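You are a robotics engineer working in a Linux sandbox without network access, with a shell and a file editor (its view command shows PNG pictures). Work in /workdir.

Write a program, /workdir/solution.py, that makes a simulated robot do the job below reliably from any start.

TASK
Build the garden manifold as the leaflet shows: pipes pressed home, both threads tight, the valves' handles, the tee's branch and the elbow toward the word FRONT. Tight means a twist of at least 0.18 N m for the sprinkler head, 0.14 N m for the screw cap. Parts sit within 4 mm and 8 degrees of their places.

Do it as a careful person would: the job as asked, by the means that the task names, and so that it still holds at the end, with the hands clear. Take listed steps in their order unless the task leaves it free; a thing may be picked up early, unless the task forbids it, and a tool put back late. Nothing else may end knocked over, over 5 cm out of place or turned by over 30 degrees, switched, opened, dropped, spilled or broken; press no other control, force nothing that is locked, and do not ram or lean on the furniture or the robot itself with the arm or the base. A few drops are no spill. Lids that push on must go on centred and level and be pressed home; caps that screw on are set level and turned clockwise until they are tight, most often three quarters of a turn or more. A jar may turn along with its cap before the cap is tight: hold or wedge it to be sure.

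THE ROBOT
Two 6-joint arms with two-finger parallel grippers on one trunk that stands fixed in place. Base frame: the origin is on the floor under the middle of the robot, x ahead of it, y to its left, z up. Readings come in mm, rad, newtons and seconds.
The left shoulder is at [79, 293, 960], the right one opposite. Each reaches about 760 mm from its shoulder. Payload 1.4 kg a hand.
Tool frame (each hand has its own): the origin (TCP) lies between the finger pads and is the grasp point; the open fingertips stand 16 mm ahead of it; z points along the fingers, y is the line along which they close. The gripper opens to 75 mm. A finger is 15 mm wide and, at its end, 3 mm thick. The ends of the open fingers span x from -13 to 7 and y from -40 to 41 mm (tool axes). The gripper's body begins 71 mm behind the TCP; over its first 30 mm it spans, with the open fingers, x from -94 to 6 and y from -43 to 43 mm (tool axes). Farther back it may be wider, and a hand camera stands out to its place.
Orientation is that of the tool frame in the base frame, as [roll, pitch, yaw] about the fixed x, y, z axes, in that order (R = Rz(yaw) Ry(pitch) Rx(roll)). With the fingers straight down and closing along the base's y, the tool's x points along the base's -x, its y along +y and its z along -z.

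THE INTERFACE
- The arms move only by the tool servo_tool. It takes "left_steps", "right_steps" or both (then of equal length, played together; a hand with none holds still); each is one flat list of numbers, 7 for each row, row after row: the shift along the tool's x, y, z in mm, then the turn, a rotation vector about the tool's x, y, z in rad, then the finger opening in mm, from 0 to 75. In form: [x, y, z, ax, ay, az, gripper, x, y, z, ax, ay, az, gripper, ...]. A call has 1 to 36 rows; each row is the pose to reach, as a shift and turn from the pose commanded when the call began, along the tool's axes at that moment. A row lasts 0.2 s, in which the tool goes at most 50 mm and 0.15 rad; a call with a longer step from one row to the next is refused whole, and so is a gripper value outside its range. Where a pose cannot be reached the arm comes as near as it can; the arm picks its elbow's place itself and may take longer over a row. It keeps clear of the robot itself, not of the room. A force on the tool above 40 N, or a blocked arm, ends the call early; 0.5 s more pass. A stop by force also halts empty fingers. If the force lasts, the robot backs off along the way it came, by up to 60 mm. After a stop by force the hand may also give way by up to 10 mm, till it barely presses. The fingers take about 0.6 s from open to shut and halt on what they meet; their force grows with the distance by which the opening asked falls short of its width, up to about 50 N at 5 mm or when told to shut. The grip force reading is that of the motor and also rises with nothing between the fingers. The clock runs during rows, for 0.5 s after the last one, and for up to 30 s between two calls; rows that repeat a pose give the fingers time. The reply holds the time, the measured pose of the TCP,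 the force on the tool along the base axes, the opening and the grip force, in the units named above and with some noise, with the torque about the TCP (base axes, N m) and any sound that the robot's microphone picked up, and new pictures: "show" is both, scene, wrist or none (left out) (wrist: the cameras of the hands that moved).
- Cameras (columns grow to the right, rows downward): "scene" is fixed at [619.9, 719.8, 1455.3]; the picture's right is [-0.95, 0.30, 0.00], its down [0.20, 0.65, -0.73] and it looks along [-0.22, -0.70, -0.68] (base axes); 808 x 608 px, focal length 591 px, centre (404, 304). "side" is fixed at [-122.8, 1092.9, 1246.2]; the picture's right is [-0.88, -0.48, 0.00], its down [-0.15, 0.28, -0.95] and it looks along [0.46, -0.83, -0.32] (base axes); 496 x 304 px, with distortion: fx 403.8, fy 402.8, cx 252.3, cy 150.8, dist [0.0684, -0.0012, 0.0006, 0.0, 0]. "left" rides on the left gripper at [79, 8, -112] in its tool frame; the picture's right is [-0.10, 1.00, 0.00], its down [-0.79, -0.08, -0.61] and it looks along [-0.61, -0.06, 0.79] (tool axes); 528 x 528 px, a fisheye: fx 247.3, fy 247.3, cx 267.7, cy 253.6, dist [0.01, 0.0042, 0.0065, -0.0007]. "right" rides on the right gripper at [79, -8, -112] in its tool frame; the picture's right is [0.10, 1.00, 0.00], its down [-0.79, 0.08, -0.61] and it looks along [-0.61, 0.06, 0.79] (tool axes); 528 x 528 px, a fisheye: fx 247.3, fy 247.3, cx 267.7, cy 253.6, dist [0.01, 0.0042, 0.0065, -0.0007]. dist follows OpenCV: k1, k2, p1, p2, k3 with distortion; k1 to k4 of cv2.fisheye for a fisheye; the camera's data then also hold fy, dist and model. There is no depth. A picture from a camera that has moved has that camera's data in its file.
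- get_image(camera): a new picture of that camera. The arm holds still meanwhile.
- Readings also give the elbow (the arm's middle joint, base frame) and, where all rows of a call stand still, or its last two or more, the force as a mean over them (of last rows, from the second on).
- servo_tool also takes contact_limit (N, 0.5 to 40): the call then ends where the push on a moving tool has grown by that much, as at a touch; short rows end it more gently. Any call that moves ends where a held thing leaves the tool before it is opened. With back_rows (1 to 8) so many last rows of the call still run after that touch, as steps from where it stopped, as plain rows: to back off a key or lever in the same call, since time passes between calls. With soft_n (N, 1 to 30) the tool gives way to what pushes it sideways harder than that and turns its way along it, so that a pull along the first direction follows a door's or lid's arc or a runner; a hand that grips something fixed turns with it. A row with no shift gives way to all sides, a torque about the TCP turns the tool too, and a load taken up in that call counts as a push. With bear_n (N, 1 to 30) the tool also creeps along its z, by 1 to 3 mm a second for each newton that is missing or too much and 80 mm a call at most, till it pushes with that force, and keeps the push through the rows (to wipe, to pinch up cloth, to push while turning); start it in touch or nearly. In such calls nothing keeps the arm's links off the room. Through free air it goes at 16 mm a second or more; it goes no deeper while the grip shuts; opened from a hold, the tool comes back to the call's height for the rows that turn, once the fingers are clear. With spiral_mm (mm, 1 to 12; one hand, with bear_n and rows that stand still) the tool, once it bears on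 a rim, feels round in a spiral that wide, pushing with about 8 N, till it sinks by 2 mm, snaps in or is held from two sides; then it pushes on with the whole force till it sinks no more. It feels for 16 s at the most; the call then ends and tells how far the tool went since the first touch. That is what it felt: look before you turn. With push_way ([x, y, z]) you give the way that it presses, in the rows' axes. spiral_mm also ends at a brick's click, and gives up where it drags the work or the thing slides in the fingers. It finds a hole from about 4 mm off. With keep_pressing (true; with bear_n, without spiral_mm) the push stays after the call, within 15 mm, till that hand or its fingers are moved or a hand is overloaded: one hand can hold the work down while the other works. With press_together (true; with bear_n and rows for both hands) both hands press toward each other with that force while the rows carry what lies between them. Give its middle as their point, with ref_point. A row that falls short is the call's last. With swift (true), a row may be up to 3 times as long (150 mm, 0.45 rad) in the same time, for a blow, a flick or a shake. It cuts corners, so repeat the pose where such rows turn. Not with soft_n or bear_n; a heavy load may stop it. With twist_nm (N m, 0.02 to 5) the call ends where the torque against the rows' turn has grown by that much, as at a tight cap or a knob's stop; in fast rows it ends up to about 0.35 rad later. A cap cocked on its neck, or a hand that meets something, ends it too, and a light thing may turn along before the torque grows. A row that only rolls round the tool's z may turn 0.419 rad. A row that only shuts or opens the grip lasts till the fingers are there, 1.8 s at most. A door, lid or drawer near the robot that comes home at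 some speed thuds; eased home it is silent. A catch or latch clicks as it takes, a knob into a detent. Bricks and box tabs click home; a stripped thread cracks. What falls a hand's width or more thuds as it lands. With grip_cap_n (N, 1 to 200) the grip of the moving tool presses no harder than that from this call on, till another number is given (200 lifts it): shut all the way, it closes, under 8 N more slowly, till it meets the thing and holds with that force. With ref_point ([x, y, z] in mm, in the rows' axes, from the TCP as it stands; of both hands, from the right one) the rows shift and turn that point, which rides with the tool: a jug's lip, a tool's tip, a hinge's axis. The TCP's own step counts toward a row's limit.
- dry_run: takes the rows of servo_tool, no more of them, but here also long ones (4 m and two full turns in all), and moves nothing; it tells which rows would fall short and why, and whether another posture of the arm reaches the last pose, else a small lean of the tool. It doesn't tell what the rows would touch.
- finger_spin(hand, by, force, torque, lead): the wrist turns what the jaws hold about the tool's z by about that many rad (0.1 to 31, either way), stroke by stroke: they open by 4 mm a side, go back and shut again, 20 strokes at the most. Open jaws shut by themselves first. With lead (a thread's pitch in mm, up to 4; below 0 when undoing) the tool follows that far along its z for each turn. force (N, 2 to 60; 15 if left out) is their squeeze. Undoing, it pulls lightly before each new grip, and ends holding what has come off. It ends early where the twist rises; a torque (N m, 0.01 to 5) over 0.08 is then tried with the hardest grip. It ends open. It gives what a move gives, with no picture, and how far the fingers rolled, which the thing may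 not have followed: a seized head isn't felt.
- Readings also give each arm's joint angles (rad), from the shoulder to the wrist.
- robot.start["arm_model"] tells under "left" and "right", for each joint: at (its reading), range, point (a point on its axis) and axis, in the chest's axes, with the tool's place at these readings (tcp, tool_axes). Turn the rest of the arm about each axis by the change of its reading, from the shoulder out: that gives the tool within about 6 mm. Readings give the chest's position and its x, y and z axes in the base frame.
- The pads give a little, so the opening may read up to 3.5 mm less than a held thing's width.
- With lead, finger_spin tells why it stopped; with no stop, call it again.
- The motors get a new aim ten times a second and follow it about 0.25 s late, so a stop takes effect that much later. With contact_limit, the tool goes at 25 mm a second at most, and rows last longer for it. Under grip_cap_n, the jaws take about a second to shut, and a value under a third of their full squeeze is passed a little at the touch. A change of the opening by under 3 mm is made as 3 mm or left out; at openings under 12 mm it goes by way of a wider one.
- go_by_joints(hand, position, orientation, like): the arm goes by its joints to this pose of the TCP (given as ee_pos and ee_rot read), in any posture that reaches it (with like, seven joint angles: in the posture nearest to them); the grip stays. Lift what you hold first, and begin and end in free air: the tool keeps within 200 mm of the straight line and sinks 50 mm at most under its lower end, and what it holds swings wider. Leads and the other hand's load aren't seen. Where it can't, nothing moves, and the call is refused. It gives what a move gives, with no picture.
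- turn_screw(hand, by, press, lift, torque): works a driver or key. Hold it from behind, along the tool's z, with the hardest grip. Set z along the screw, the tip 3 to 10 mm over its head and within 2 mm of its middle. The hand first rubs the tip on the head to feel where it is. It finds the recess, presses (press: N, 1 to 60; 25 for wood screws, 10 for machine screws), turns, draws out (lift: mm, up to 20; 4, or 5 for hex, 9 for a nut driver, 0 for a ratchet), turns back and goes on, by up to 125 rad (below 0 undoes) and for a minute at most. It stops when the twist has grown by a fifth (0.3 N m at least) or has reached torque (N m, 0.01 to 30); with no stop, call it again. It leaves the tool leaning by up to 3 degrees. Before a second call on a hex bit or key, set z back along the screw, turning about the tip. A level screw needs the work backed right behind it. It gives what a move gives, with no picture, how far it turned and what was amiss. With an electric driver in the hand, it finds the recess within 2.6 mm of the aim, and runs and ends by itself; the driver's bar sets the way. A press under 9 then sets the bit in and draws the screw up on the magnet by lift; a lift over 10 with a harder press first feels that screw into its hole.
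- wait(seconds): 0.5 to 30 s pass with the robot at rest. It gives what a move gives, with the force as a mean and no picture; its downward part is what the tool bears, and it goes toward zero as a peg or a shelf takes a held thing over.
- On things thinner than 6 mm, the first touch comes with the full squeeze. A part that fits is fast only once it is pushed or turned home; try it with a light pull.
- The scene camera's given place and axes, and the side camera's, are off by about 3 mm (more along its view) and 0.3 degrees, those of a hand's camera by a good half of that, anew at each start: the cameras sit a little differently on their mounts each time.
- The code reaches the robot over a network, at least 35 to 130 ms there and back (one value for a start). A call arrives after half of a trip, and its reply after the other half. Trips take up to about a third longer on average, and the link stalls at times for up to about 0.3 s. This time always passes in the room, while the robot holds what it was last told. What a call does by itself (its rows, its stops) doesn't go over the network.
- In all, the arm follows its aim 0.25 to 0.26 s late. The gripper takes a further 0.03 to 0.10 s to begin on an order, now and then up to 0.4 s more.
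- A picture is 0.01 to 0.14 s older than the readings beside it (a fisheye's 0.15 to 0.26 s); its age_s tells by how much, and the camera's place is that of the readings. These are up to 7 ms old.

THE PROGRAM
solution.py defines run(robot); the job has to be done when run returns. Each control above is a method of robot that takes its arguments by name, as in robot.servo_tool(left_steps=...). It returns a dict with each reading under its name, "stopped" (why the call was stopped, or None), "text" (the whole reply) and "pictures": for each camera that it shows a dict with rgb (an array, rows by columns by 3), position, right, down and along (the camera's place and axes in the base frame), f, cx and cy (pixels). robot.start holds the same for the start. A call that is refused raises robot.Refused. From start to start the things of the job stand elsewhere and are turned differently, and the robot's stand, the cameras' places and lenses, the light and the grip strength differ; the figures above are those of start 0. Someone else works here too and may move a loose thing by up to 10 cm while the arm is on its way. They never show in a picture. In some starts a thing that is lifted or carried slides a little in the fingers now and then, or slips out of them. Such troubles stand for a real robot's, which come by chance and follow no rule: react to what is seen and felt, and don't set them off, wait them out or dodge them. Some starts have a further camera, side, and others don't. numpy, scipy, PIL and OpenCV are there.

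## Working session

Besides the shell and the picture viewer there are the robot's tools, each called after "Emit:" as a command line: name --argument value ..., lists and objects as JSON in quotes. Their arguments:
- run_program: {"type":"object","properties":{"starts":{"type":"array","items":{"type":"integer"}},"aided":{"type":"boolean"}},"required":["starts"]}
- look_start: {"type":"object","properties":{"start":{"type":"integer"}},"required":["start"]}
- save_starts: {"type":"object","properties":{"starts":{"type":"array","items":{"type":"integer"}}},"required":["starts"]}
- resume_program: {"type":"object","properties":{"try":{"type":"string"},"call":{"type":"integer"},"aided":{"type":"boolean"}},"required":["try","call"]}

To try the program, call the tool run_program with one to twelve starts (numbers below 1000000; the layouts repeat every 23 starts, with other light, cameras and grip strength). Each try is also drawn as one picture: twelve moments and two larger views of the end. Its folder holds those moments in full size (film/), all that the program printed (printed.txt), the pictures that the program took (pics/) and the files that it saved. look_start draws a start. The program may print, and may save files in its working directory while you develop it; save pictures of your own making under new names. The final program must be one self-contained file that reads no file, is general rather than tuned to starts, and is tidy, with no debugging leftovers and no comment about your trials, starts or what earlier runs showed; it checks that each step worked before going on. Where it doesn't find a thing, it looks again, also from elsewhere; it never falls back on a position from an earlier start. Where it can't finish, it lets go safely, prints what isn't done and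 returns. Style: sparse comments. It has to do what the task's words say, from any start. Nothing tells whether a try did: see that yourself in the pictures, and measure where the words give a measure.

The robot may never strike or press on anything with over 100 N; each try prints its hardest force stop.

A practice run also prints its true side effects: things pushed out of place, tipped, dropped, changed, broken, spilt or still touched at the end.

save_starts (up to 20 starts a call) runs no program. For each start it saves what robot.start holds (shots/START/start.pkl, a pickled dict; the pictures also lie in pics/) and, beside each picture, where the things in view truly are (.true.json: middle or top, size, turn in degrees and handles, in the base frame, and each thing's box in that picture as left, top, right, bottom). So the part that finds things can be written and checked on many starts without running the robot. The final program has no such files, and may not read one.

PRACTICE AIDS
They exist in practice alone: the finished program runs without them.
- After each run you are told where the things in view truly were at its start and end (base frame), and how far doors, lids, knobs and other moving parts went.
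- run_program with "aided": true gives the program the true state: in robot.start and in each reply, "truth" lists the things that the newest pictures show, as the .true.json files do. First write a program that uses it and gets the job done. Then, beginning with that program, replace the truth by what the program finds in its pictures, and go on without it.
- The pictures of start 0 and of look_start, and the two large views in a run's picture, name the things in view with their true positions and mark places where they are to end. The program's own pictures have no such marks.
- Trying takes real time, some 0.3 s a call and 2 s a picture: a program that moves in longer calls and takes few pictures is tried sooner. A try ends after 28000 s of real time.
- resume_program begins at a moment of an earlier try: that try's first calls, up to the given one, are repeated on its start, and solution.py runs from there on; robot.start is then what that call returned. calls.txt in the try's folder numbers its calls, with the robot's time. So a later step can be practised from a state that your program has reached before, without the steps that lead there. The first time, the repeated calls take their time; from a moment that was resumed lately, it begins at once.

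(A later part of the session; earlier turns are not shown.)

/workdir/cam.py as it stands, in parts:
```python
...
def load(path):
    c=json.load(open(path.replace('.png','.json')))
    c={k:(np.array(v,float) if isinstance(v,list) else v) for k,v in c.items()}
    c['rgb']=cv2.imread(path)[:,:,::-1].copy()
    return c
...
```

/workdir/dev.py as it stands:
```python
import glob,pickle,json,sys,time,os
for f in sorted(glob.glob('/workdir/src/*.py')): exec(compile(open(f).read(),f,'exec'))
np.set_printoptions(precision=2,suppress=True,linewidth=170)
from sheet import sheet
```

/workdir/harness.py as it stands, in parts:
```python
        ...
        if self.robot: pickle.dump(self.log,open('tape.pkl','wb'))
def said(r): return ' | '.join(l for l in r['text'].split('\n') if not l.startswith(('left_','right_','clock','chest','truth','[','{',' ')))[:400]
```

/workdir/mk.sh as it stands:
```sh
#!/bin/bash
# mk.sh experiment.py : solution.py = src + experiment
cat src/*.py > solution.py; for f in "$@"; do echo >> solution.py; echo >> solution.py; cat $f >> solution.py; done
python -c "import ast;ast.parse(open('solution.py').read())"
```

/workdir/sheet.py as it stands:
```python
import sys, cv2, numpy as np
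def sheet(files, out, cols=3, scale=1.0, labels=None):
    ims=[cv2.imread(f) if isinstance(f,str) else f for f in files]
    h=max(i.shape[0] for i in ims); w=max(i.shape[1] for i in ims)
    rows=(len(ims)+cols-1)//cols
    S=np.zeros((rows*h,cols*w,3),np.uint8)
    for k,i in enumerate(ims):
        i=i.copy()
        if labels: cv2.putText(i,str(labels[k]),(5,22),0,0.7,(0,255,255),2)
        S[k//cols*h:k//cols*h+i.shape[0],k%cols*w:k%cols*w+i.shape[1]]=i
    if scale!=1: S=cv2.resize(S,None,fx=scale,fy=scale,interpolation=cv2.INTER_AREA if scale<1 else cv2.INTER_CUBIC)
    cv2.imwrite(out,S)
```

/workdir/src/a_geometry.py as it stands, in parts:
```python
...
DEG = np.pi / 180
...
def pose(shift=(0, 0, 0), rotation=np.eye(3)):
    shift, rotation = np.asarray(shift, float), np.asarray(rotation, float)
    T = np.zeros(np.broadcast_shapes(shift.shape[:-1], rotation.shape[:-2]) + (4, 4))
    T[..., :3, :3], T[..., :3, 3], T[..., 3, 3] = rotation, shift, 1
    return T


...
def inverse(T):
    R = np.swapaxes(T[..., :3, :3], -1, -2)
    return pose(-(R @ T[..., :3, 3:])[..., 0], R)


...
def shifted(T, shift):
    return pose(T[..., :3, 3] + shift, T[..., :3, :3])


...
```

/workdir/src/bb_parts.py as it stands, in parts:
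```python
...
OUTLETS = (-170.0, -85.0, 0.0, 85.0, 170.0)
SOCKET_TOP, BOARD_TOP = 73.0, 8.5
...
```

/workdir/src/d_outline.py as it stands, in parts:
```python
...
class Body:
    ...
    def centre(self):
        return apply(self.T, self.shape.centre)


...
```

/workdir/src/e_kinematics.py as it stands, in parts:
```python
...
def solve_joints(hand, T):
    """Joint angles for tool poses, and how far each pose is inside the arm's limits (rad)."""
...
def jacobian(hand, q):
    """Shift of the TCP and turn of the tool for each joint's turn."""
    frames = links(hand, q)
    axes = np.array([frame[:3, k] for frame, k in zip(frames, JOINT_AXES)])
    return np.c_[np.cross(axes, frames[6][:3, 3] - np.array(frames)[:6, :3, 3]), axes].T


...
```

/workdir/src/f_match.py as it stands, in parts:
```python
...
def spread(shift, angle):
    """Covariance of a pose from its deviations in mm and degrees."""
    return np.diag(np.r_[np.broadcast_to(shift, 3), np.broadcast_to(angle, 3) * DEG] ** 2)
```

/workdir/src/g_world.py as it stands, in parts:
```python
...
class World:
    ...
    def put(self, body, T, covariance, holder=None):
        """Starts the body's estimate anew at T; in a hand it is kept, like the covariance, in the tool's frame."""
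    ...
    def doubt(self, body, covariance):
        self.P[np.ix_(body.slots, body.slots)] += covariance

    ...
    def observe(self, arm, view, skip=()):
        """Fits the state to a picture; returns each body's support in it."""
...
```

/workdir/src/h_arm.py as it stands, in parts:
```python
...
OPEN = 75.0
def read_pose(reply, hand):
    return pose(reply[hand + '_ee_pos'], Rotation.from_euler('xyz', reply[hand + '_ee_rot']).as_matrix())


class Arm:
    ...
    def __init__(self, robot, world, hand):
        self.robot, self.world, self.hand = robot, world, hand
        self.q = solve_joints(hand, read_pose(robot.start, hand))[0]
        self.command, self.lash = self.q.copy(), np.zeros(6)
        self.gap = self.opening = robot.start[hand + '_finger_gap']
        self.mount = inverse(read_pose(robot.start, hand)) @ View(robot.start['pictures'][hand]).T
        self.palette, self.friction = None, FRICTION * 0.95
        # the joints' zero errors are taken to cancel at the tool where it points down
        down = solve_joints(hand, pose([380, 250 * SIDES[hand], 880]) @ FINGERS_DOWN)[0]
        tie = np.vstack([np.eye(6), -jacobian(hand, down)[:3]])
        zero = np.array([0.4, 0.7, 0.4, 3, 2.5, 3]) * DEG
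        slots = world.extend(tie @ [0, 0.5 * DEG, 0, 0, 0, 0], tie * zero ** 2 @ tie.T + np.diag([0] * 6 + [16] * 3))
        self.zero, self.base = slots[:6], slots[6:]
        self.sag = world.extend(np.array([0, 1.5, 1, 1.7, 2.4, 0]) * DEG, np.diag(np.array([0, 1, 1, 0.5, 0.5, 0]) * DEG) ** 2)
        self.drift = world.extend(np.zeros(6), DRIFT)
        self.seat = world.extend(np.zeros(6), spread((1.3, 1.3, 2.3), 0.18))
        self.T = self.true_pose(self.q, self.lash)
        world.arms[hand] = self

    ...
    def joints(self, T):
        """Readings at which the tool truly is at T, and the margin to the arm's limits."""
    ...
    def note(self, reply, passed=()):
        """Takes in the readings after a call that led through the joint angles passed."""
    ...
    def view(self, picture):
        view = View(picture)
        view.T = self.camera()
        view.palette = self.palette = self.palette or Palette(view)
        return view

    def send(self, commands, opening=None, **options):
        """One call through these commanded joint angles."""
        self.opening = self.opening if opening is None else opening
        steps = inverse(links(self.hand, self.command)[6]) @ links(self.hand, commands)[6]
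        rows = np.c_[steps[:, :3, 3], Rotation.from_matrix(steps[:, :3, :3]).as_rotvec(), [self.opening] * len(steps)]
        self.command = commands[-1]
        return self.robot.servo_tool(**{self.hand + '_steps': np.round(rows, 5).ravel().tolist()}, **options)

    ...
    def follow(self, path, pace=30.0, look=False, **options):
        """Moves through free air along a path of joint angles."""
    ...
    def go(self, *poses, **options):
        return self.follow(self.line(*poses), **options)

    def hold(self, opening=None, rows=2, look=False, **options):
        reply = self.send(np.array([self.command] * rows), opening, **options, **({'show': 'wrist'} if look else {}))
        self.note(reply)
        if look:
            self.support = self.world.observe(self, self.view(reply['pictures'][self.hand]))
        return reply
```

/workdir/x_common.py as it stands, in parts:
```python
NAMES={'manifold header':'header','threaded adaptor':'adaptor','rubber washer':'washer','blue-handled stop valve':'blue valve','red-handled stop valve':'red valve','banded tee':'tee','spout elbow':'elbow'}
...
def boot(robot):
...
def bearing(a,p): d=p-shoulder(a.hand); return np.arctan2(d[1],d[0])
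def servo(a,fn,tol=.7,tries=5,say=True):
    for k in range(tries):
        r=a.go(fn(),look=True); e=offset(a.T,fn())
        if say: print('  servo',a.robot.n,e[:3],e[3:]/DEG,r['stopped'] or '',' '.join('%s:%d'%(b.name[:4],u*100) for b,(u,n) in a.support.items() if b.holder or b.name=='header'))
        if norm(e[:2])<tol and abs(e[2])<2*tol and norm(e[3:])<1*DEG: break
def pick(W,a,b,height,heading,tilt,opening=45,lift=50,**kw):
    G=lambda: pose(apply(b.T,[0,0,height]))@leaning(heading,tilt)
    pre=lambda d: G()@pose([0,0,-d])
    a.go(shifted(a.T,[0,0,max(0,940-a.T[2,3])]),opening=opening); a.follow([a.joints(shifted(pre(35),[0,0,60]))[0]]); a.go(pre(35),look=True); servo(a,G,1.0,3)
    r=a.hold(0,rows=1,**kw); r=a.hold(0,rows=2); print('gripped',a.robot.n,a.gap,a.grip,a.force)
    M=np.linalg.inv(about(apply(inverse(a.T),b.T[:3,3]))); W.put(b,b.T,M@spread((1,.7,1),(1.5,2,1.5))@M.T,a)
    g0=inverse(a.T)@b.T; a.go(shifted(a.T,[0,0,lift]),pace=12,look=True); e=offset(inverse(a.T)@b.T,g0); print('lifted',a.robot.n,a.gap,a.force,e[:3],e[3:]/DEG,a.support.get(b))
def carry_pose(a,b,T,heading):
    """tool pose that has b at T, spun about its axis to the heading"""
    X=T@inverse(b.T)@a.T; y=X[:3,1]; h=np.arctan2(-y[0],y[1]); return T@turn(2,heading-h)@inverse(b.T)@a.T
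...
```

Emit:
run_program --starts '[55,65]' --aided true

```text
start 55: the program ran to its end; ended at 0 s after 1 calls; force stops 0; side effects: none; picture: runs/010_start55/film.png
truly, at the start (base frame, mm): manifold header middle [499.0, -37.0, 767.0], turned -93.0 degrees; threaded adaptor middle [438.0, -327.0, 752.0], turned -46.0 degrees; rubber washer middle [377.0, -356.0, 738.0], turned -90.0 degrees; blue-handled stop valve middle [552.0, -356.0, 768.0], turned -90.0 degrees; red-handled stop valve middle [552.0, -411.0, 768.0], turned -90.0 degrees; banded tee middle [548.0, -466.0, 768.0], turned -90.0 degrees; hose tail middle [469.0, -383.0, 756.0], turned -90.0 degrees; spout elbow middle [454.0, -438.0, 756.0], turned -90.0 degrees; stop end middle [325.0, -291.0, 734.0], turned -124.0 degrees; long pipe middle [559.0, 312.0, 786.0], turned -90.0 degrees; short pipe middle [496.0, 312.0, 769.0], turned -90.0 degrees; short pipe middle [463.0, 248.0, 769.0], turned -90.0 degrees; long pipe middle [526.0, 248.0, 786.0], turned -90.0 degrees; sprinkler head middle [377.0, -411.0, 751.0], turned -90.0 degrees; screw cap middle [391.0, -492.0, 738.0], turned 29.0 degrees; stub pipe middle [370.0, 312.0, 760.0], turned -90.0 degrees
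truly, at the end (base frame, mm): manifold header middle [499.0, -37.0, 767.0], turned -93.0 degrees; threaded adaptor middle [438.0, -327.0, 752.0], turned -46.0 degrees; rubber washer middle [377.0, -356.0, 738.0], turned -90.0 degrees; blue-handled stop valve middle [552.0, -356.0, 768.0], turned -90.0 degrees; red-handled stop valve middle [552.0, -411.0, 768.0], turned -90.0 degrees; banded tee middle [548.0, -466.0, 768.0], turned -90.0 degrees; hose tail middle [469.0, -383.0, 756.0], turned -90.0 degrees; spout elbow middle [454.0, -438.0, 756.0], turned -90.0 degrees; stop end middle [325.0, -291.0, 734.0], turned -124.0 degrees; long pipe middle [559.0, 312.0, 786.0], turned -90.0 degrees; short pipe middle [496.0, 312.0, 769.0], turned -90.0 degrees; short pipe middle [463.0, 248.0, 769.0], turned -90.0 degrees; long pipe middle [526.0, 248.0, 786.0], turned -90.0 degrees; sprinkler head middle [377.0, -411.0, 751.0], turned -90.0 degrees; screw cap middle [391.0, -492.0, 738.0], turned 29.0 degrees; stub pipe middle [370.0, 312.0, 760.0], turned -90.0 degrees
Traceback (most recent call last):
  File "solution.py", line 944, in run
    try: main(robot)
         ~~~~^^^^^^^
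  File "solution.py", line 951, in main
    W,A,get=boot(robot); a=A['left']; H=get('header')[0]
            ~~~~^^^^^^^
  File "solution.py", line 905, in boot
    a.follow([a.joints(pose([370,330*SIDES[h],1000])@leaning(0,10*DEG))[0]]); R[h]=a.hold(rows=1,show='wrist'); TR+=R[h]['truth']
    ~~~~~~~~^^^^^^^^^^^^^^^^^^^^^^^^^^^^^^^^^^^^^^^^^^^^^^^^^^^^^^^^^^^^^^^^
  File "solution.py", line 803, in follow
    reply = self.send(chunk, **options, **({'show': 'wrist'} if look and chunk is chunks[-1] else {}))
  File "solution.py", line 783, in send
    return self.robot.servo_tool(**{self.hand + '_steps': np.round(rows, 5).ravel().tolist()}, **options)
           ~~~~~~~~~~~~~~~~~~~~~^^^^^^^^^^^^^^^^^^^^^^^^^^^^^^^^^^^^^^^^^^^^^^^^^^^^^^^^^^^^^^^^^^^^^^^^^
  File "solution.py", line 876, in call
    try: r=getattr(self.robot,name)(**args)
           ~~~~~~~~~~~~~~~~~~~~~~~~^^^^^^^^
Refused: 75.1 is not a number from 0 to 75

start 65: the program ran to its end; ended at 121 s after 63 calls; force stops 0; side effects: none; picture: runs/010_start65/film.png
truly, at the start (base frame, mm): manifold header middle [451.0, -87.0, 767.0], turned -84.0 degrees; threaded adaptor middle [419.0, -378.0, 752.0], turned -90.0 degrees; rubber washer middle [327.0, -406.0, 738.0], turned -90.0 degrees; blue-handled stop valve middle [502.0, -406.0, 768.0], turned -90.0 degrees; red-handled stop valve middle [502.0, -461.0, 768.0], turned -90.0 degrees; banded tee middle [498.0, -516.0, 768.0], turned -90.0 degrees; hose tail middle [419.0, -433.0, 756.0], turned -90.0 degrees; spout elbow middle [404.0, -488.0, 756.0], turned -90.0 degrees; stop end middle [360.0, -590.0, 733.0], turned -2.0 degrees; long pipe middle [509.0, 262.0, 786.0], turned -90.0 degrees; short pipe middle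 [446.0, 262.0, 769.0], turned -90.0 degrees; short pipe middle [413.0, 198.0, 769.0], turned -90.0 degrees; long pipe middle [476.0, 198.0, 786.0], turned -90.0 degrees; sprinkler head middle [327.0, -461.0, 751.0], turned -90.0 degrees; screw cap middle [501.0, -581.0, 735.0], turned -138.0 degrees; stub pipe middle [320.0, 262.0, 760.0], turned -90.0 degrees
truly, at the end (base frame, mm): manifold header middle [468.0, -99.0, 767.0], turned -86.0 degrees; threaded adaptor middle [419.0, -378.0, 752.0], turned -90.0 degrees; rubber washer middle [327.0, -406.0, 738.0], turned -90.0 degrees; blue-handled stop valve middle [502.0, -406.0, 768.0], turned -90.0 degrees; red-handled stop valve middle [502.0, -461.0, 768.0], turned -90.0 degrees; banded tee middle [498.0, -516.0, 768.0], turned -90.0 degrees; hose tail middle [419.0, -433.0, 756.0], turned -90.0 degrees; spout elbow middle [404.0, -488.0, 756.0], turned -90.0 degrees; stop end middle [360.0, -590.0, 733.0], turned -2.0 degrees; long pipe middle [461.0, -15.0, 827.0], turned -124.0 degrees; short pipe middle [445.0, 262.0, 769.0], turned -90.0 degrees; short pipe middle [412.0, 198.0, 769.0], turned -90.0 degrees; long pipe middle [455.0, 70.0, 829.0], turned -108.0 degrees; sprinkler head middle [327.0, -461.0, 751.0], turned -90.0 degrees; screw cap middle [501.0, -581.0, 735.0], turned -138.0 degrees; stub pipe middle [319.0, 262.0, 760.0], turned -90.0 degrees
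4.27   8.47 -20.37] ax [-2.63 -3.7 ] F [ 0.4 -0.8 -0.6] [-0.03 -0.05  0.04] gap 44.8 left joints allow a turn about the tool's z of: [2.094, -2.094]
[{'name': 'manifold header', 'centre': [454.0, -88.0, 767.0], 'size': [460.0, 100.0, 94.0], 'yaw': -85.0, 'tilt': 0, 'foot_top_z': [720.0, 813.0]}, {'name': 'long pipe', 'centre': [509.0, 262.0, 786.0], 'size': [22.0, 22.0, 115.0], 'yaw': -90.0, 'tilt': 0, 'foot_top_z': [729.0, 844.0]}, {'name': 'long pipe', 'centre': [440.0, 81.0, 829.0], 'size': [22.0, 22.0, 115.0], 'yaw': -108.0, 'tilt': 0, 'foot_top_z': [771.0, 886.0]}]
  servo 50 [-0.56 -1.68  0.11] [-0.33  0.24 -0.07]  head:7
  servo 51 [0.81 0.56 0.46] [ 0.39 -0.25  0.13]  head:7
gripped 53 20.9 50.7 [ 0.2 -1.   2. ]
lifted 54 20.9 [-1.3 -0.7 -1.6] [-1.27  0.01  1.69] [ 0.32 -2.1  -0.08] (np.float64(0.5072555996447334), np.float64(360.01157488202074))
  servo 56 [ 0.64 -1.46  2.29] [-0.41 -0.22 -0.7 ]  head:47 long:54
  servo 57 [-0.58  2.56 -1.1 ] [ 0.3  -0.07  0.48]  head:45 long:52
  servo 58 [0.15 0.22 0.04] [ 0.11 -0.07 -0.17]  head:45 long:53
touch 59 pos [2.51 2.97 1.43] ax [-0.33 -0.43] F [-0.1 -0.2  0.8] [ 0.01 -0.01 -0.03] gap 20.9 left joints allow a turn about the tool's z of: [2.094, -2.094]
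spiral 60 pos [ 21.86  20.43 -21.47] ax [-4.2  -3.74] F [-0.5  0.4  3.6] [ 0.04  0.09 -0.03] gap 20.9 left joints allow a turn about the tool's z of: [2.094, -2.094] | the left tool went since the first touch: [13.6, -10.4, -6.5] | stopped in row 10 (left hand): it sank and bears again, or is held from two sides; the commanded pose is now the measured one
open 61 pos [ 21.69  20.7  -21.31] ax [-4.2  -3.74] F [ 0.1 -0.7  0.2] [0.   0.03 0.02] gap 44.8 left joints allow a turn about the tool's z of: [2.094, -2.094]
seen 62 pos [ 20.92  19.81 -22.15] ax [-5.01 -4.43] F [0.2 0.8 0.7] [ 0.04 -0.02  0.  ] gap 44.8 left joints allow a turn about the tool's z of: [2.094, -2.094]
seen 63 pos [ 20.18  19.69 -21.41] ax [-4.49 -3.92] F [ 0.7 -1.1 -0.6] [-0.03  0.01 -0.03] gap 44.8 left joints allow a turn about the tool's z of: [2.094, -2.094]
[{'name': 'manifold header', 'centre': [468.0, -99.0, 767.0], 'size': [460.0, 100.0, 94.0], 'yaw': -86.0, 'tilt': 0, 'foot_top_z': [720.0, 813.0]}, {'name': 'long pipe', 'centre': [461.0, -15.0, 827.0], 'size': [22.0, 22.0, 115.0], 'yaw': -124.0, 'tilt': 0, 'foot_top_z': [770.0, 885.0]}, {'name': 'long pipe', 'centre': [455.0, 70.0, 829.0], 'size': [22.0, 22.0, 115.0], 'yaw': -108.0, 'tilt': 0, 'foot_top_z': [771.0, 886.0]}]
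```

```bash
cd /workdir && sed -e 's/left joints allow.*094\]//' runs/010_start65/printed.txt | cut -c1-260 | head -42
```

```text
  servo 16 [-1.7  -1.79 -0.32] [-0.23  0.15 -0.53]  head:63
  servo 17 [ 0.05 -1.   -0.15] [-0.12  0.19  0.1 ]  head:63
  servo 18 [ 0.96 -1.23  0.56] [ 0.04 -0.02 -0.19]  head:59
gripped 20 20.9 51.6 [ 1.  -0.5  0.9]
lifted 21 20.9 [-0.6  1.3 -2. ] [-0.89  0.53  0.49] [-0.16 -1.42  0.18] (np.float64(0.5303877289750861), np.float64(363.3712732064379))
  servo 23 [2.22 0.78 3.83] [ 0.02 -0.59 -0.11]  head:67 long:51
  servo 24 [-0.07  0.77 -0.77] [-0.09 -0.09 -0.15]  head:63 long:52
  servo 25 [-1.38  1.35 -1.07] [ 0.14  0.32 -0.06]  head:63 long:49
  servo 26 [0.93 0.81 0.68] [-0.03 -0.09  0.2 ]  head:64 long:52
  servo 27 [ 1.77  0.13 -0.43] [-0.19 -0.25  0.07]  head:62 long:50
3 28 pos [0.41 2.56 0.91] ax [-0.28 -0.13] F [ 0.9 -1.   0.6] [ 0.02  0.05 -0.02] gap 20.9 
6 29 pos [ 0.06  2.49 -1.4 ] ax [-0.37 -0.21] F [-0.4  0.4  0.3] [0.03 0.06 0.  ] gap 20.9 
9 30 pos [ 0.46  2.87 -1.83] ax [-0.5  -0.26] F [-1.7  0.2  3.7] [ 0.07  0.16 -0.01] gap 20.9 
12 31 pos [ 0.1   1.84 -7.61] ax [-0.42 -0.04] F [ 0.6  0.1 -0.2] [ 0.    0.04 -0.01] gap 20.9 
15 32 pos [  0.34   1.97 -10.79] ax [-0.42 -0.04] F [-0.9  0.1  2.4] [0.02 0.05 0.  ] gap 20.9 
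18 33 pos [  0.39   2.01 -13.  ] ax [-0.49 -0.13] F [ 0.7 -0.4  0.2] [ 0.05  0.02 -0.04] gap 20.9 
21 34 pos [  0.34   1.95 -16.64] ax [-0.43 -0.04] F [ 1.1 -0.6  0.2] [-0.01  0.03 -0.02] gap 20.9 
24 35 pos [  0.27   1.82 -18.02] ax [-0.44 -0.04] F [-1.2  0.7  3.9] [0.08 0.09 0.  ] gap 20.9 
27 36 pos [  0.26   1.9  -18.52] ax [-0.44 -0.03] F [-1.8  0.6  5.4] [ 0.06  0.11 -0.05] gap 20.9 
30 37 pos [  0.35   2.22 -19.15] ax [-0.51 -0.12] F [-3.6  1.9  7.2] [ 0.06  0.11 -0.03] gap 20.9 
33 38 pos [  0.35   2.09 -19.68] ax [-0.54 -0.17] F [-4.4  1.5  8.5] [ 0.08  0.11 -0.09] gap 20.9 
36 39 pos [  0.45   2.24 -19.97] ax [-0.6  -0.25] F [-5.2  2.9  9.2] [ 0.03  0.15 -0.07] gap 20.9 
39 40 pos [  1.17   4.48 -20.46] ax [-0.78 -0.77] F [-4.1  2.8  9.4] [ 0.08  0.21 -0.06] gap 20.5 
42 41 pos [  1.58   6.33 -20.74] ax [-0.84 -1.07] F [-4.5  2.7 10.8] [ 0.12  0.2  -0.02] gap 20.5 
45 42 pos [  3.1    8.36 -21.01] ax [-1.12 -1.57] F [-4.9  2.5 10.5] [ 0.1   0.19 -0.06] gap 20.5 
48 43 pos [  3.69  10.51 -21.34] ax [-1.35 -2.04] F [-5.3  4.2 11.8] [ 0.05  0.16 -0.07] gap 20.5 
open 44 pos [  4.12  10.6  -19.68] ax [-1.36 -2.07] F [ 0.3 -0.2  0. ] [-0.02 -0.01 -0.03] gap 44.8 
seen 45 pos [  4.42   9.07 -20.84] ax [-2.65 -3.7 ] F [ 0.4  0.3 -0.3] [-0.01  0.05  0.01] gap 44.8 
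seen 46 pos [  4.27   8.47 -20.37] ax [-2.63 -3.7 ] F [ 0.4 -0.8 -0.6] [-0.03 -0.05  0.04] gap 44.8 
[{'name': 'manifold header', 'centre': [454.0, -88.0, 767.0], 'size': [460.0, 100.0, 94.0], 'yaw': -85.0, 'tilt': 0, 'foot_top_z': [720.0, 813.0]}, {'name': 'long pipe', 'centre': [509.0, 262.0, 786.0], 'size': [22.0, 22.0, 115.0], 'yaw': -90.0, 'tilt': 0, 'fo
  servo 50 [-0.56 -1.68  0.11] [-0.33  0.24 -0.07]  head:7
  servo 51 [0.81 0.56 0.46] [ 0.39 -0.25  0.13]  head:7
gripped 53 20.9 50.7 [ 0.2 -1.   2. ]
lifted 54 20.9 [-1.3 -0.7 -1.6] [-1.27  0.01  1.69] [ 0.32 -2.1  -0.08] (np.float64(0.5072555996447334), np.float64(360.01157488202074))
  servo 56 [ 0.64 -1.46  2.29] [-0.41 -0.22 -0.7 ]  head:47 long:54
  servo 57 [-0.58  2.56 -1.1 ] [ 0.3  -0.07  0.48]  head:45 long:52
  servo 58 [0.15 0.22 0.04] [ 0.11 -0.07 -0.17]  head:45 long:53
touch 59 pos [2.51 2.97 1.43] ax [-0.33 -0.43] F [-0.1 -0.2  0.8] [ 0.01 -0.01 -0.03] gap 20.9 
spiral 60 pos [ 21.86  20.43 -21.47] ax [-4.2  -3.74] F [-0.5  0.4  3.6] [ 0.04  0.09 -0.03] gap 20.9  | the left tool went since the first touch: [13.6, -10.4, -6.5] | stopped in row 10 (left hand): it sank and bears again, or is held from two sides; the comm
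open 61 pos [ 21.69  20.7  -21.31] ax [-4.2  -3.74] F [ 0.1 -0.7  0.2] [0.   0.03 0.02] gap 44.8 
seen 62 pos [ 20.92  19.81 -22.15] ax [-5.01 -4.43] F [0.2 0.8 0.7] [ 0.04 -0.02  0.  ] gap 44.8 
seen 63 pos [ 20.18  19.69 -21.41] ax [-4.49 -3.92] F [ 0.7 -1.1 -0.6] [-0.03  0.01 -0.03] gap 44.8 
```

View /workdir/runs/010_start65/film.png

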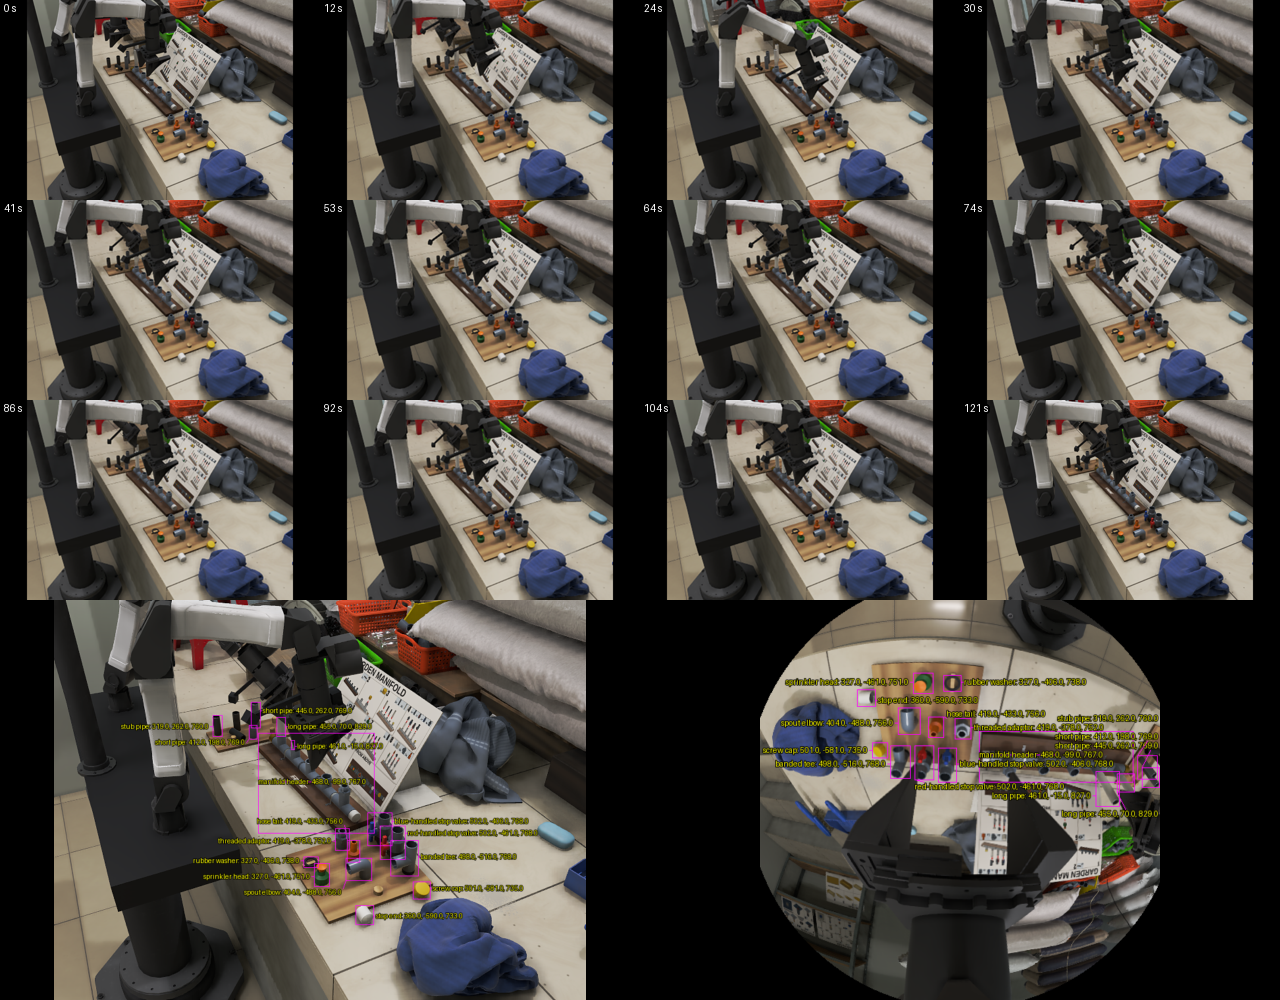

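```bash
cd /workdir && cat > t5.py <<'E'
from dev import *
exec(open('harness.py').read())
def exact(log,h):
    C=read_pose(log[0][2],h); out=[]
    for n,(name,args,r) in enumerate(log[1:],1):
        if isinstance(r,str): continue
        if h+'_steps' in args:
            s=np.array(args[h+'_steps'][-7:]); C=C@pose(s[:3],Rotation.from_rotvec(s[3:6]).as_matrix())
            if 'commanded pose is now' in r['text']: C=read_pose(r,h)
            q=solve_joints(h,read_pose(r,h))[0]; c=solve_joints(h,C)[0]
            F=np.array(r.get(h+'_mean force',r[h+'_wrist_force'])); tau=jacobian(h,q).T@np.r_[F/1000,r[h+'_wrist_torque']]
            out.append((n,c-q,tau,q,F))
    return out
if __name__=='__main__':
  log=pickle.load(open('runs/010_start65/tape.pkl','rb'))
  for n,d,tau,q,F in exact(log,'left'): 
    if n<46 or n>58: print(n,d/DEG,tau)
  print(log[60][2]['text'][:1500])
E
python t5.py
```

```text
1 [ 0.25 -0.7   0.24 -0.22 -0.3  -0.13] [ 0.06 -0.28 -0.71 -0.48  0.04  0.03]
2 [ 0.25 -0.7   0.22 -0.19 -0.3  -0.13] [-0.05  0.01 -0.32 -0.25 -0.02  0.01]
5 [-0.13 -0.72  0.48 -0.48 -0.59 -0.5 ] [ 0.13 -0.14 -0.47 -0.32  0.05 -0.  ]
6 [-0.59  0.7  -0.52  0.18  0.57  0.82] [ 0.04  0.34  0.77  0.48  0.02 -0.06]
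7 [-0.31  0.75 -0.83 -0.35 -0.3  -0.41] [ 0.22  0.24  0.7   0.53  0.05 -0.03]
8 [ 0.45 -0.72  0.34  0.37 -0.41 -0.25] [-0.08 -0.03 -0.27 -0.2  -0.01  0.  ]
13 [ 0.17  0.57 -0.03  0.45  0.05  0.05] [ 0.13  0.03 -0.03 -0.06  0.1  -0.03]
14 [-0.56  0.51  0.58 -0.68  0.65  0.55] [-0.36 -0.55 -0.45 -0.13 -0.13 -0.01]
15 [-0.22  0.6   0.17 -0.22  0.09  0.34] [ 0.11 -0.17 -0.13 -0.02  0.04 -0.02]
16 [ 0.07  0.64 -0.91 -0.13 -0.06 -0.04] [-0.11  0.12  0.46  0.29 -0.03 -0.  ]
17 [-0.23  0.51 -0.72  0.48  0.62  0.36] [ 0.02  0.05  0.36  0.19 -0.02 -0.01]
18 [ 0.25 -0.93  0.54 -0.63 -0.13 -0.26] [-0.22  0.13 -0.24 -0.14 -0.09  0.03]
19 [ 0.11 -0.63  0.15 -0.31  0.08 -0.16] [-0.06 -0.21 -0.66 -0.34 -0.04  0.02]
20 [ 0.09 -0.63  0.14 -0.31  0.1  -0.15] [-0.   -0.15 -0.46 -0.24  0.   -0.01]
21 [-0.08 -0.66 -0.82  0.45  0.06  0.12] [ 0.1   0.43  0.3   0.08  0.01 -0.01]
22 [-0.03  0.55 -0.92  0.57 -0.4  -0.26] [-0.07  0.39  0.7   0.37 -0.02 -0.01]
23 [-0.1   0.67  0.5  -0.66  0.24 -0.52] [ 0.01 -0.12 -0.04  0.04  0.    0.  ]
24 [-0.1   0.61  0.29 -0.38 -0.31  0.33] [ 0.1  -0.23 -0.24 -0.1   0.06 -0.  ]
25 [-0.2   0.53 -0.49 -0.07  0.54  0.46] [0.16 0.27 0.74 0.44 0.09 0.  ]
26 [-0.24  0.52 -0.35 -0.98  0.41  0.39] [ 0.11  0.22  0.53  0.34  0.05 -0.02]
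27 [-0.26  0.32  0.48 -0.52 -0.18 -0.19] [-0.04 -0.03  0.16  0.13 -0.02  0.03]
28 [-0.02  0.23  0.66 -0.67  0.46  0.22] [-0.19 -0.27 -0.57 -0.29 -0.08  0.01]
29 [ 0.04  0.46  0.49 -0.61  0.43  0.17] [ 0.06 -0.03  0.13  0.14  0.02 -0.  ]
30 [ 0.07  0.72  0.75 -1.01  0.45  0.06] [-0.32 -1.29 -0.66  0.01 -0.14  0.04]
31 [ 0.05  0.46  0.49 -0.71  0.55  0.03] [ 0.17  0.09 -0.04 -0.04  0.04 -0.01]
32 [ 0.03  0.4   0.52 -0.69  0.58  0.04] [-0.17 -0.9  -0.53 -0.09 -0.07  0.02]
33 [ 0.02  0.58  0.43 -0.66  0.59  0.05] [-0.03 -0.1  -0.29 -0.15  0.   -0.05]
34 [ 0.02  0.44  0.51 -0.71  0.6   0.04] [ 0.01 -0.16 -0.46 -0.26 -0.02 -0.  ]
35 [ 0.02  0.66  0.64 -1.06  0.61  0.04] [-0.01 -1.41 -0.78 -0.1   0.01 -0.01]
36 [ 0.03  0.94  0.93 -1.63  0.6   0.03] [-0.24 -2.   -1.15 -0.19 -0.11 -0.01]
37 [ 0.06  1.27  1.07 -1.98  0.58  0.01] [-0.14 -2.58 -1.04  0.03 -0.06 -0.01]
38 [ 0.04  1.64  1.21 -2.43  0.59  0.02] [-0.53 -3.08 -1.32 -0.04 -0.22 -0.03]
39 [ 0.04  2.04  1.36 -2.86  0.59  0.03] [-0.17 -3.25 -1.08  0.17 -0.12 -0.01]
40 [ 0.09  2.34  1.34 -2.63  0.49 -0.39] [ 0.05 -3.35 -1.41 -0.01 -0.02 -0.03]
41 [ 0.14  2.59  1.58 -2.84  0.39 -0.3 ] [-0.04 -3.91 -1.8  -0.14 -0.01 -0.02]
42 [ 0.08  2.92  1.57 -2.58  0.4  -0.17] [-0.24 -3.8  -1.65 -0.1  -0.11 -0.02]
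43 [ 0.16  3.28  1.52 -2.38  0.3  -0.14] [ 0.3  -4.32 -1.76 -0.11  0.08 -0.06]
44 [ 0.12  3.5   1.76 -2.72  0.47 -0.03] [ 0.07 -0.1  -0.07 -0.03  0.01 -0.02]
45 [ 0.12  3.5   1.76 -2.72  0.47 -0.03] [ 0.01  0.09  0.08  0.05 -0.02  0.03]
59 [ 0.07  0.74  0.65 -0.76  0.24  0.29] [-0.14 -0.39 -0.31 -0.12 -0.04 -0.02]
60 [0. 0. 0. 0. 0. 0.] [-0.11 -3.51 -1.5  -0.26 -0.04 -0.  ]
61 [ 0.06  0.    0.05 -0.05 -0.04 -0.04] [ 0.03 -0.09  0.14  0.13  0.01  0.03]
62 [ 0.06  0.    0.05 -0.05 -0.04 -0.04] [ 0.14  0.    0.1   0.07  0.07 -0.04]
63 [-0.05 -1.27  0.36  0.74  0.26  0.2 ] [ 0.05 -0.06 -0.54 -0.36 -0.02 -0.  ]
clock: 116.3
left_ee_pos: [457.6, -30.1, 882.1]
left_ee_rot: [3.131, 0.845, 2.459]
left_wrist_force: [-0.5, 0.4, 3.6]
left_mean force: [-3.47, 2.68, 7.94]
left_wrist_torque: [0.04, 0.09, -0.03]
left_finger_gap: 20.9
left_grasp_force: 50.8
left_joint angles: [0.7, 0.487, 0.0, 1.813, -0.003, 1.595, 0.012]
left_elbow: [170.0, 207.0, 1193.0]
right_ee_pos: [326.8, -379.1, 1001.9]
right_ee_rot: [-3.107, 0.117, -3.135]
right_wrist_force: [-0.1, -0.1, 0.3]
right_mean force: [0.25, -0.05, -0.1]
right_wrist_torque: [0.0, -0.03, 0.01]
right_finger_gap: 74.9
right_grasp_force: 0.0
right_joint angles: [-0.246, 0.075, 0.0, 1.648, 1.299, 1.576, -0.25]
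right_elbow: [99.2, -310.0, 1223.1]
left joints allow a turn about the tool's z of: [2.094, -2.094]
the left tool went since the first touch: [13.6, -10.4, -6.5]
chest position: [0.0, 0.1, 960.1]
chest axes: [[1.0, 0.0, 0.0001], [0.0, 1.0, 0.0], [-0.0001, 0.0, 1.0]]
stopped in row 10 (left hand): it sank and bears again, or is held from two sides; the commanded pose is now the measured one
```

```bash
cd /workdir && python - <<'E'
from dev import *
L=pickle.load(open('runs/007_start28/log.pkl','rb'))
for tag,t,d in L[:55]:
    c,q,_,F=d['left']; print(tag,t,(c-L[0][2]['left'][0])/DEG,(c-q)/DEG,F)
E
```

```text
go 4.6 [0. 0. 0. 0. 0. 0.] [ 0.19 -0.26  0.04 -0.95 -0.33 -0.31] [0.1, 0.2, 0.2]
hold 5.3 [0. 0. 0. 0. 0. 0.] [ 0.18 -0.16 -0.11 -0.78 -0.33 -0.31] [1.5, -0.1, -0.8]
hold 6.1 [0. 0. 0. 0. 0. 0.] [ 0.17 -0.15 -0.12 -0.78 -0.32 -0.3 ] [0.6, 0.7, 0.5]
hold 6.9 [0. 0. 0. 0. 0. 0.] [ 0.17 -0.15 -0.12 -0.78 -0.32 -0.3 ] [0.1, -0.5, 0.4]
hold 7.6 [0. 0. 0. 0. 0. 0.] [ 0.17 -0.15 -0.12 -0.78 -0.32 -0.3 ] [0.5, -0.3, -0.5]
step 8.4 [0.3 0.3 0.3 0.3 0.3 0.3] [ 0.2   0.08 -0.04 -0.13 -0.08  0.09] [0.9, -0.2, 2.3]
step 9.1 [0.6 0.6 0.6 0.6 0.6 0.6] [ 0.28  0.39 -0.03  0.16  0.18  0.14] [0.3, -0.7, 0.1]
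step 9.9 [0.9 0.9 0.9 0.9 0.9 0.9] [0.1  0.55 0.23 0.01 0.42 0.27] [-0.7, -1.0, -0.1]
step 10.6 [1.2 1.2 1.2 1.2 1.2 1.2] [0.26 0.91 0.19 0.32 0.32 0.29] [-0.2, -0.3, 0.3]
step 11.4 [1.5 1.5 1.5 1.5 1.5 1.5] [0.27 0.76 0.27 0.26 0.35 0.25] [-1.8, -0.4, 0.5]
step 12.2 [1.8 1.8 1.8 1.8 1.8 1.8] [0.26 0.61 0.55 0.19 0.18 0.23] [0.6, 0.4, 0.6]
step 13.0 [1.5 1.5 1.5 1.5 1.5 1.5] [ 0.07  0.46  0.09  0.01 -0.12 -0.08] [1.2, -0.4, 0.3]
step 13.7 [1.2 1.2 1.2 1.2 1.2 1.2] [-0.09  0.17 -0.2  -0.2  -0.35 -0.25] [-0.4, 0.1, -0.4]
step 14.5 [0.9 0.9 0.9 0.9 0.9 0.9] [-0.33 -0.16 -0.4  -0.52 -0.17 -0.39] [-1.6, 0.7, -0.5]
step 15.3 [0.6 0.6 0.6 0.6 0.6 0.6] [-0.32 -0.4  -0.71 -0.3  -0.28 -0.01] [1.1, -0.4, -0.2]
step 16.1 [0.3 0.3 0.3 0.3 0.3 0.3] [-0.37 -0.68 -0.84 -0.06 -0.36 -0.28] [1.3, -0.3, 0.2]
step 16.8 [0. 0. 0. 0. 0. 0.] [-0.42 -0.73 -0.99 -0.25 -0.09 -0.11] [0.6, 0.4, -1.1]
step 17.7 [-0.3 -0.3 -0.3 -0.3 -0.3 -0.3] [-0.28 -0.59 -0.93 -0.29 -0.13 -0.27] [0.0, -0.5, -0.4]
step 18.4 [-0.6 -0.6 -0.6 -0.6 -0.6 -0.6] [-0.3  -0.53 -0.95 -0.32 -0.24 -0.34] [2.1, -1.5, 0.0]
step 19.2 [-0.9 -0.9 -0.9 -0.9 -0.9 -0.9] [-0.22 -0.69 -0.91 -0.35 -0.46 -0.4 ] [-0.7, -0.2, 0.4]
step 20.0 [-1.2 -1.2 -1.2 -1.2 -1.2 -1.2] [-0.1  -0.76 -0.73 -0.46 -0.39 -0.4 ] [-0.1, -0.2, 0.0]
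step 20.8 [-1.5 -1.5 -1.5 -1.5 -1.5 -1.5] [-0.25 -0.62 -0.64 -0.54 -0.16 -0.28] [0.8, -1.2, -0.6]
step 21.6 [-1.8 -1.8 -1.8 -1.8 -1.8 -1.8] [-0.27 -0.54 -0.81 -0.56 -0.28 -0.43] [1.3, -0.1, -0.6]
step 22.3 [-1.5 -1.5 -1.5 -1.5 -1.5 -1.5] [-0.04 -0.4  -0.36 -0.31 -0.07 -0.16] [-0.4, -0.5, 0.2]
step 23.1 [-1.2 -1.2 -1.2 -1.2 -1.2 -1.2] [-0.09 -0.09 -0.07  0.05  0.21  0.1 ] [-1.8, 1.5, -1.2]
step 24.2 [-0.9 -0.9 -0.9 -0.9 -0.9 -0.9] [ 0.02  0.26 -0.26  0.35  0.19  0.33] [-1.0, 0.9, 0.0]
step 24.9 [-0.6 -0.6 -0.6 -0.6 -0.6 -0.6] [ 0.07  0.49 -0.05  0.59  0.53  0.37] [1.0, -0.9, 1.4]
step 25.7 [-0.3 -0.3 -0.3 -0.3 -0.3 -0.3] [0.14 0.65 0.14 0.61 0.05 0.26] [0.4, -0.3, 0.6]
step 26.5 [0. 0. 0. 0. 0. 0.] [0.01 0.66 0.41 0.48 0.42 0.37] [-0.9, -0.3, 0.0]
step 27.2 [0.3 0.3 0.3 0.3 0.3 0.3] [0.13 0.79 0.18 0.52 0.43 0.6 ] [-1.5, 0.4, -0.5]
step 28.1 [0.6 0.6 0.6 0.6 0.6 0.6] [0.16 0.64 0.15 0.58 0.3  0.27] [-2.6, 0.5, -0.7]
step 28.8 [0.9 0.9 0.9 0.9 0.9 0.9] [-0.03  0.51  0.39  0.64  0.44  0.36] [-0.3, 0.8, -0.5]
step 29.7 [1.2 1.2 1.2 1.2 1.2 1.2] [0.22 0.82 0.31 0.69 0.29 0.42] [0.8, 0.6, 1.6]
step 30.4 [1.5 1.5 1.5 1.5 1.5 1.5] [0.22 0.76 0.24 0.52 0.44 0.19] [0.3, -0.4, 0.2]
step 31.2 [1.8 1.8 1.8 1.8 1.8 1.8] [0.15 0.85 0.42 0.7  0.34 0.52] [0.1, 0.5, 1.5]
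hold 31.9 [1.8 1.8 1.8 1.8 1.8 1.8] [0.16 0.87 0.39 0.71 0.34 0.52] [-1.2, -0.2, -0.2]
hold 32.7 [1.8 1.8 1.8 1.8 1.8 1.8] [0.14 0.77 0.53 0.55 0.34 0.53] [-0.2, -0.1, 1.2]
hold 33.5 [1.8 1.8 1.8 1.8 1.8 1.8] [0.14 0.77 0.51 0.58 0.34 0.53] [0.5, -0.4, 0.9]
hold 34.2 [1.8 1.8 1.8 1.8 1.8 1.8] [0.15 0.79 0.48 0.58 0.34 0.53] [-0.7, -0.5, 0.9]
rand 35.2 [ 0.97  0.48 -0.35  1.91  0.93 -0.61] [-0.42 -0.54  0.08 -0.18 -0.12 -0.05] [1.3, -0.7, -0.6]
rand 36.3 [-0.08  1.84  1.69  1.9  -0.75  0.18] [-0.58  0.77  0.21 -0.09 -0.18  0.56] [0.3, -0.4, 1.2]
rand 37.4 [-0.61  0.44 -0.18 -1.99 -0.94  0.86] [-0.38 -0.47 -0.45 -0.64 -0.17  0.24] [1.2, -0.4, 0.1]
rand 38.3 [ 0.69  1.86  0.1   0.86 -1.26  1.6 ] [ 0.11  0.82 -0.1   0.55 -0.4   0.67] [-0.6, 0.3, 0.5]
rand 39.3 [1.83 1.86 0.29 0.89 0.27 0.47] [-0.2   0.69  0.09  0.44  0.63  0.01] [-1.0, 0.1, -0.2]
rand 40.2 [ 1.76 -1.87 -0.2   1.96 -0.44 -1.21] [-0.26 -0.62 -0.72  1.    0.05  0.03] [0.8, -0.5, 0.0]
rand 41.2 [-0.76  1.55  0.14  1.24 -0.   -0.46] [-0.25  0.62 -0.29  0.2   0.26  0.39] [0.3, -0.6, 1.0]
rand 42.3 [ 0.28 -1.99 -0.16  1.63 -1.35  0.5 ] [ 0.38 -0.95 -0.52  0.43 -0.66 -0.01] [0.5, -1.0, -0.8]
rand 44.1 [ 0.64 -1.64  1.26  1.8  -1.56  1.91] [ 0.24 -0.28  0.44  0.24 -0.45  0.46] [-0.3, -0.3, 0.2]
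rand 45.8 [-1.22  0.96  0.98  1.59  1.71 -0.57] [-0.46  0.92 -0.23 -0.11  0.53 -0.23] [-0.7, 0.6, 0.1]
rand 47.5 [ 1.91 -1.17 -1.13 -0.07  0.54  1.75] [ 0.21 -0.99 -0.01 -0.75 -0.21  0.26] [-0.5, 0.5, -0.7]
rand 49.3 [-0.49 -0.21  0.22 -0.89 -1.49 -0.01] [-0.52  0.27  0.39 -0.35 -0.46 -0.38] [1.3, -0.6, 0.7]
rand 51.1 [ 1.02 -1.93  1.54 -0.47  1.69  0.11] [ 0.03 -0.83  0.76  0.15  0.56  0.18] [1.7, -0.3, 0.5]
rand 52.8 [-1.3   0.28 -0.51  0.81 -1.06  1.37] [-0.27  0.86 -0.85  0.52 -0.44  0.2 ] [-1.9, 0.2, 0.2]
rand 54.6 [ 1.49 -1.72  0.67 -1.96 -0.6  -1.25] [ 0.06 -0.44  0.1  -0.5  -0.01 -0.03] [2.3, -2.0, 0.7]
rand 56.4 [-0.85  0.43 -1.59  1.   -1.73 -1.12] [-0.35  0.45 -0.45  0.34 -0.32  0.19] [-3.1, 1.3, -0.7]
```

```bash
cd /workdir && python - <<'E'
s=open('/workdir/src/h_arm.py').read()
s=s.replace("self.gap = self.opening = robot.start[hand + '_finger_gap']","self.gap, self.opening = robot.start[hand + '_finger_gap'], OPEN")
open('/workdir/src/h_arm.py','w').write(s)
s=open('harness.py').read()
s=s.replace("if not l.startswith(('left_',","if 'joints allow' not in l and not l.startswith(('left_',")
open('harness.py','w').write(s)
E
cat >> x_common.py <<'E'
GIVE=1/np.array([80,80,80,10,10,10.])+1/200
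def push(a,q,F,rows=5,look=False,M=(0,0,0),**kw):
    tau=jacobian(a.hand,q).T@np.r_[np.array(F)/1000,M]; c=q+GIVE*tau+a.friction*np.clip(tau/.3,-1,1)
    r=a.send(np.vstack([np.linspace(a.command,c,rows-1)[1:],c,c,c]),**kw,**({'show':'wrist'} if look else {})); a.note(r)
    a.mean=np.array(r.get(a.hand+'_mean force',a.force))
    if look:
        a.world.P[np.ix_(a.drift,a.drift)]+=spread(2,.5); a.support=a.world.observe(a,a.view(r['pictures'][a.hand]))
    return r
def tru(robot,*names): return [(t['name'][:6],t['centre'],t['foot_top_z'],t['yaw'],t['tilt']) for t in robot.last['truth'] if NAMES.get(t['name'],t['name']) in names]
E
cat > x1.py <<'E'
RESUME=()
def main(robot):
    W,A,get=boot(robot); a=A['left']; H=get('header')[0]
    for n,(k,b) in enumerate(zip((0,1,2),sorted(get('long pipe')+get('short pipe'),key=lambda b:b.T[0,3])[::-1])):
        S=lambda z: H.T@pose([OUTLETS[k],0,SOCKET_TOP+z]); tilt=(30,45,55)[n]*DEG; L=b.shape.centre[2]*2
        pick(W,a,b,L-15,bearing(a,b.T[:3,3]),tilt,lift=130)
        hd=bearing(a,S(0)[:3,3]); a.follow([a.joints(carry_pose(a,b,S(95),hd))[0]],look=True)
        off=pose([0,(0,3,4.5)[n],0])
        servo(a,lambda: carry_pose(a,b,S(4)@off,hd),.8)
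        def rep(tag,r):
            e=inverse(S(0))@b.T; print(tag,robot.n,'pos',e[:3,3],'ax',e[:2,2]/DEG,'F',getattr(a,'mean',0),a.torque,'gap',a.gap,said(r))
        rep('before',robot.last); a.go(shifted(a.T,[0,0,-12]),pace=3); rep('down',robot.last)
        if (inverse(S(0))@b.T)[2,3]>-5:
            r=push(a,a.q,[0,0,-4]); rep('lean',r)
            q=a.q; J=jacobian(a.hand,q); c0=a.command; d=np.linalg.solve(J,np.r_[H.T[:3,:3]@[0,-3,0],0,0,0]); r=a.send(np.array([c0+(d+a.friction*np.sign(d))*u for u in (.3,.6,1,1)])); a.note(r); rep('side',r)
        a.go(shifted(a.T,[0,0,-19-(inverse(S(0))@b.T)[2,3]]),pace=3,look=True); rep('in',robot.last); q0=a.q; z0=a.T[2,3]
        for F in (5,10,15,20,25,30,35,0):
            W.doubt(H,spread((1,1,.1),(.2,.2,.3))); W.doubt(b,spread(.5,.5))
            r=push(a,q0,[0,0,-F],look=True); rep(F,r); print('    dq',(a.q-q0)/DEG,'cmd',(a.command-a.q)/DEG,[t[1:] for t in tru(robot,b.name,'header') if t[2][0]!=729])
            if r['stopped']: a.command=a.q
        r=a.hold(45,rows=3); a.command=a.q; W.put(b,b.T,spread((1,1,3),2)); W.doubt(H,spread((1,1,.1),(.2,.2,.3)))
        a.go(a.T@pose([0,0,-40]),look=True); rep('seen',r); print(tru(robot,b.name,'header'))
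E
./mk.sh harness.py x_common.py x1.py
```

```text
(no output)
```

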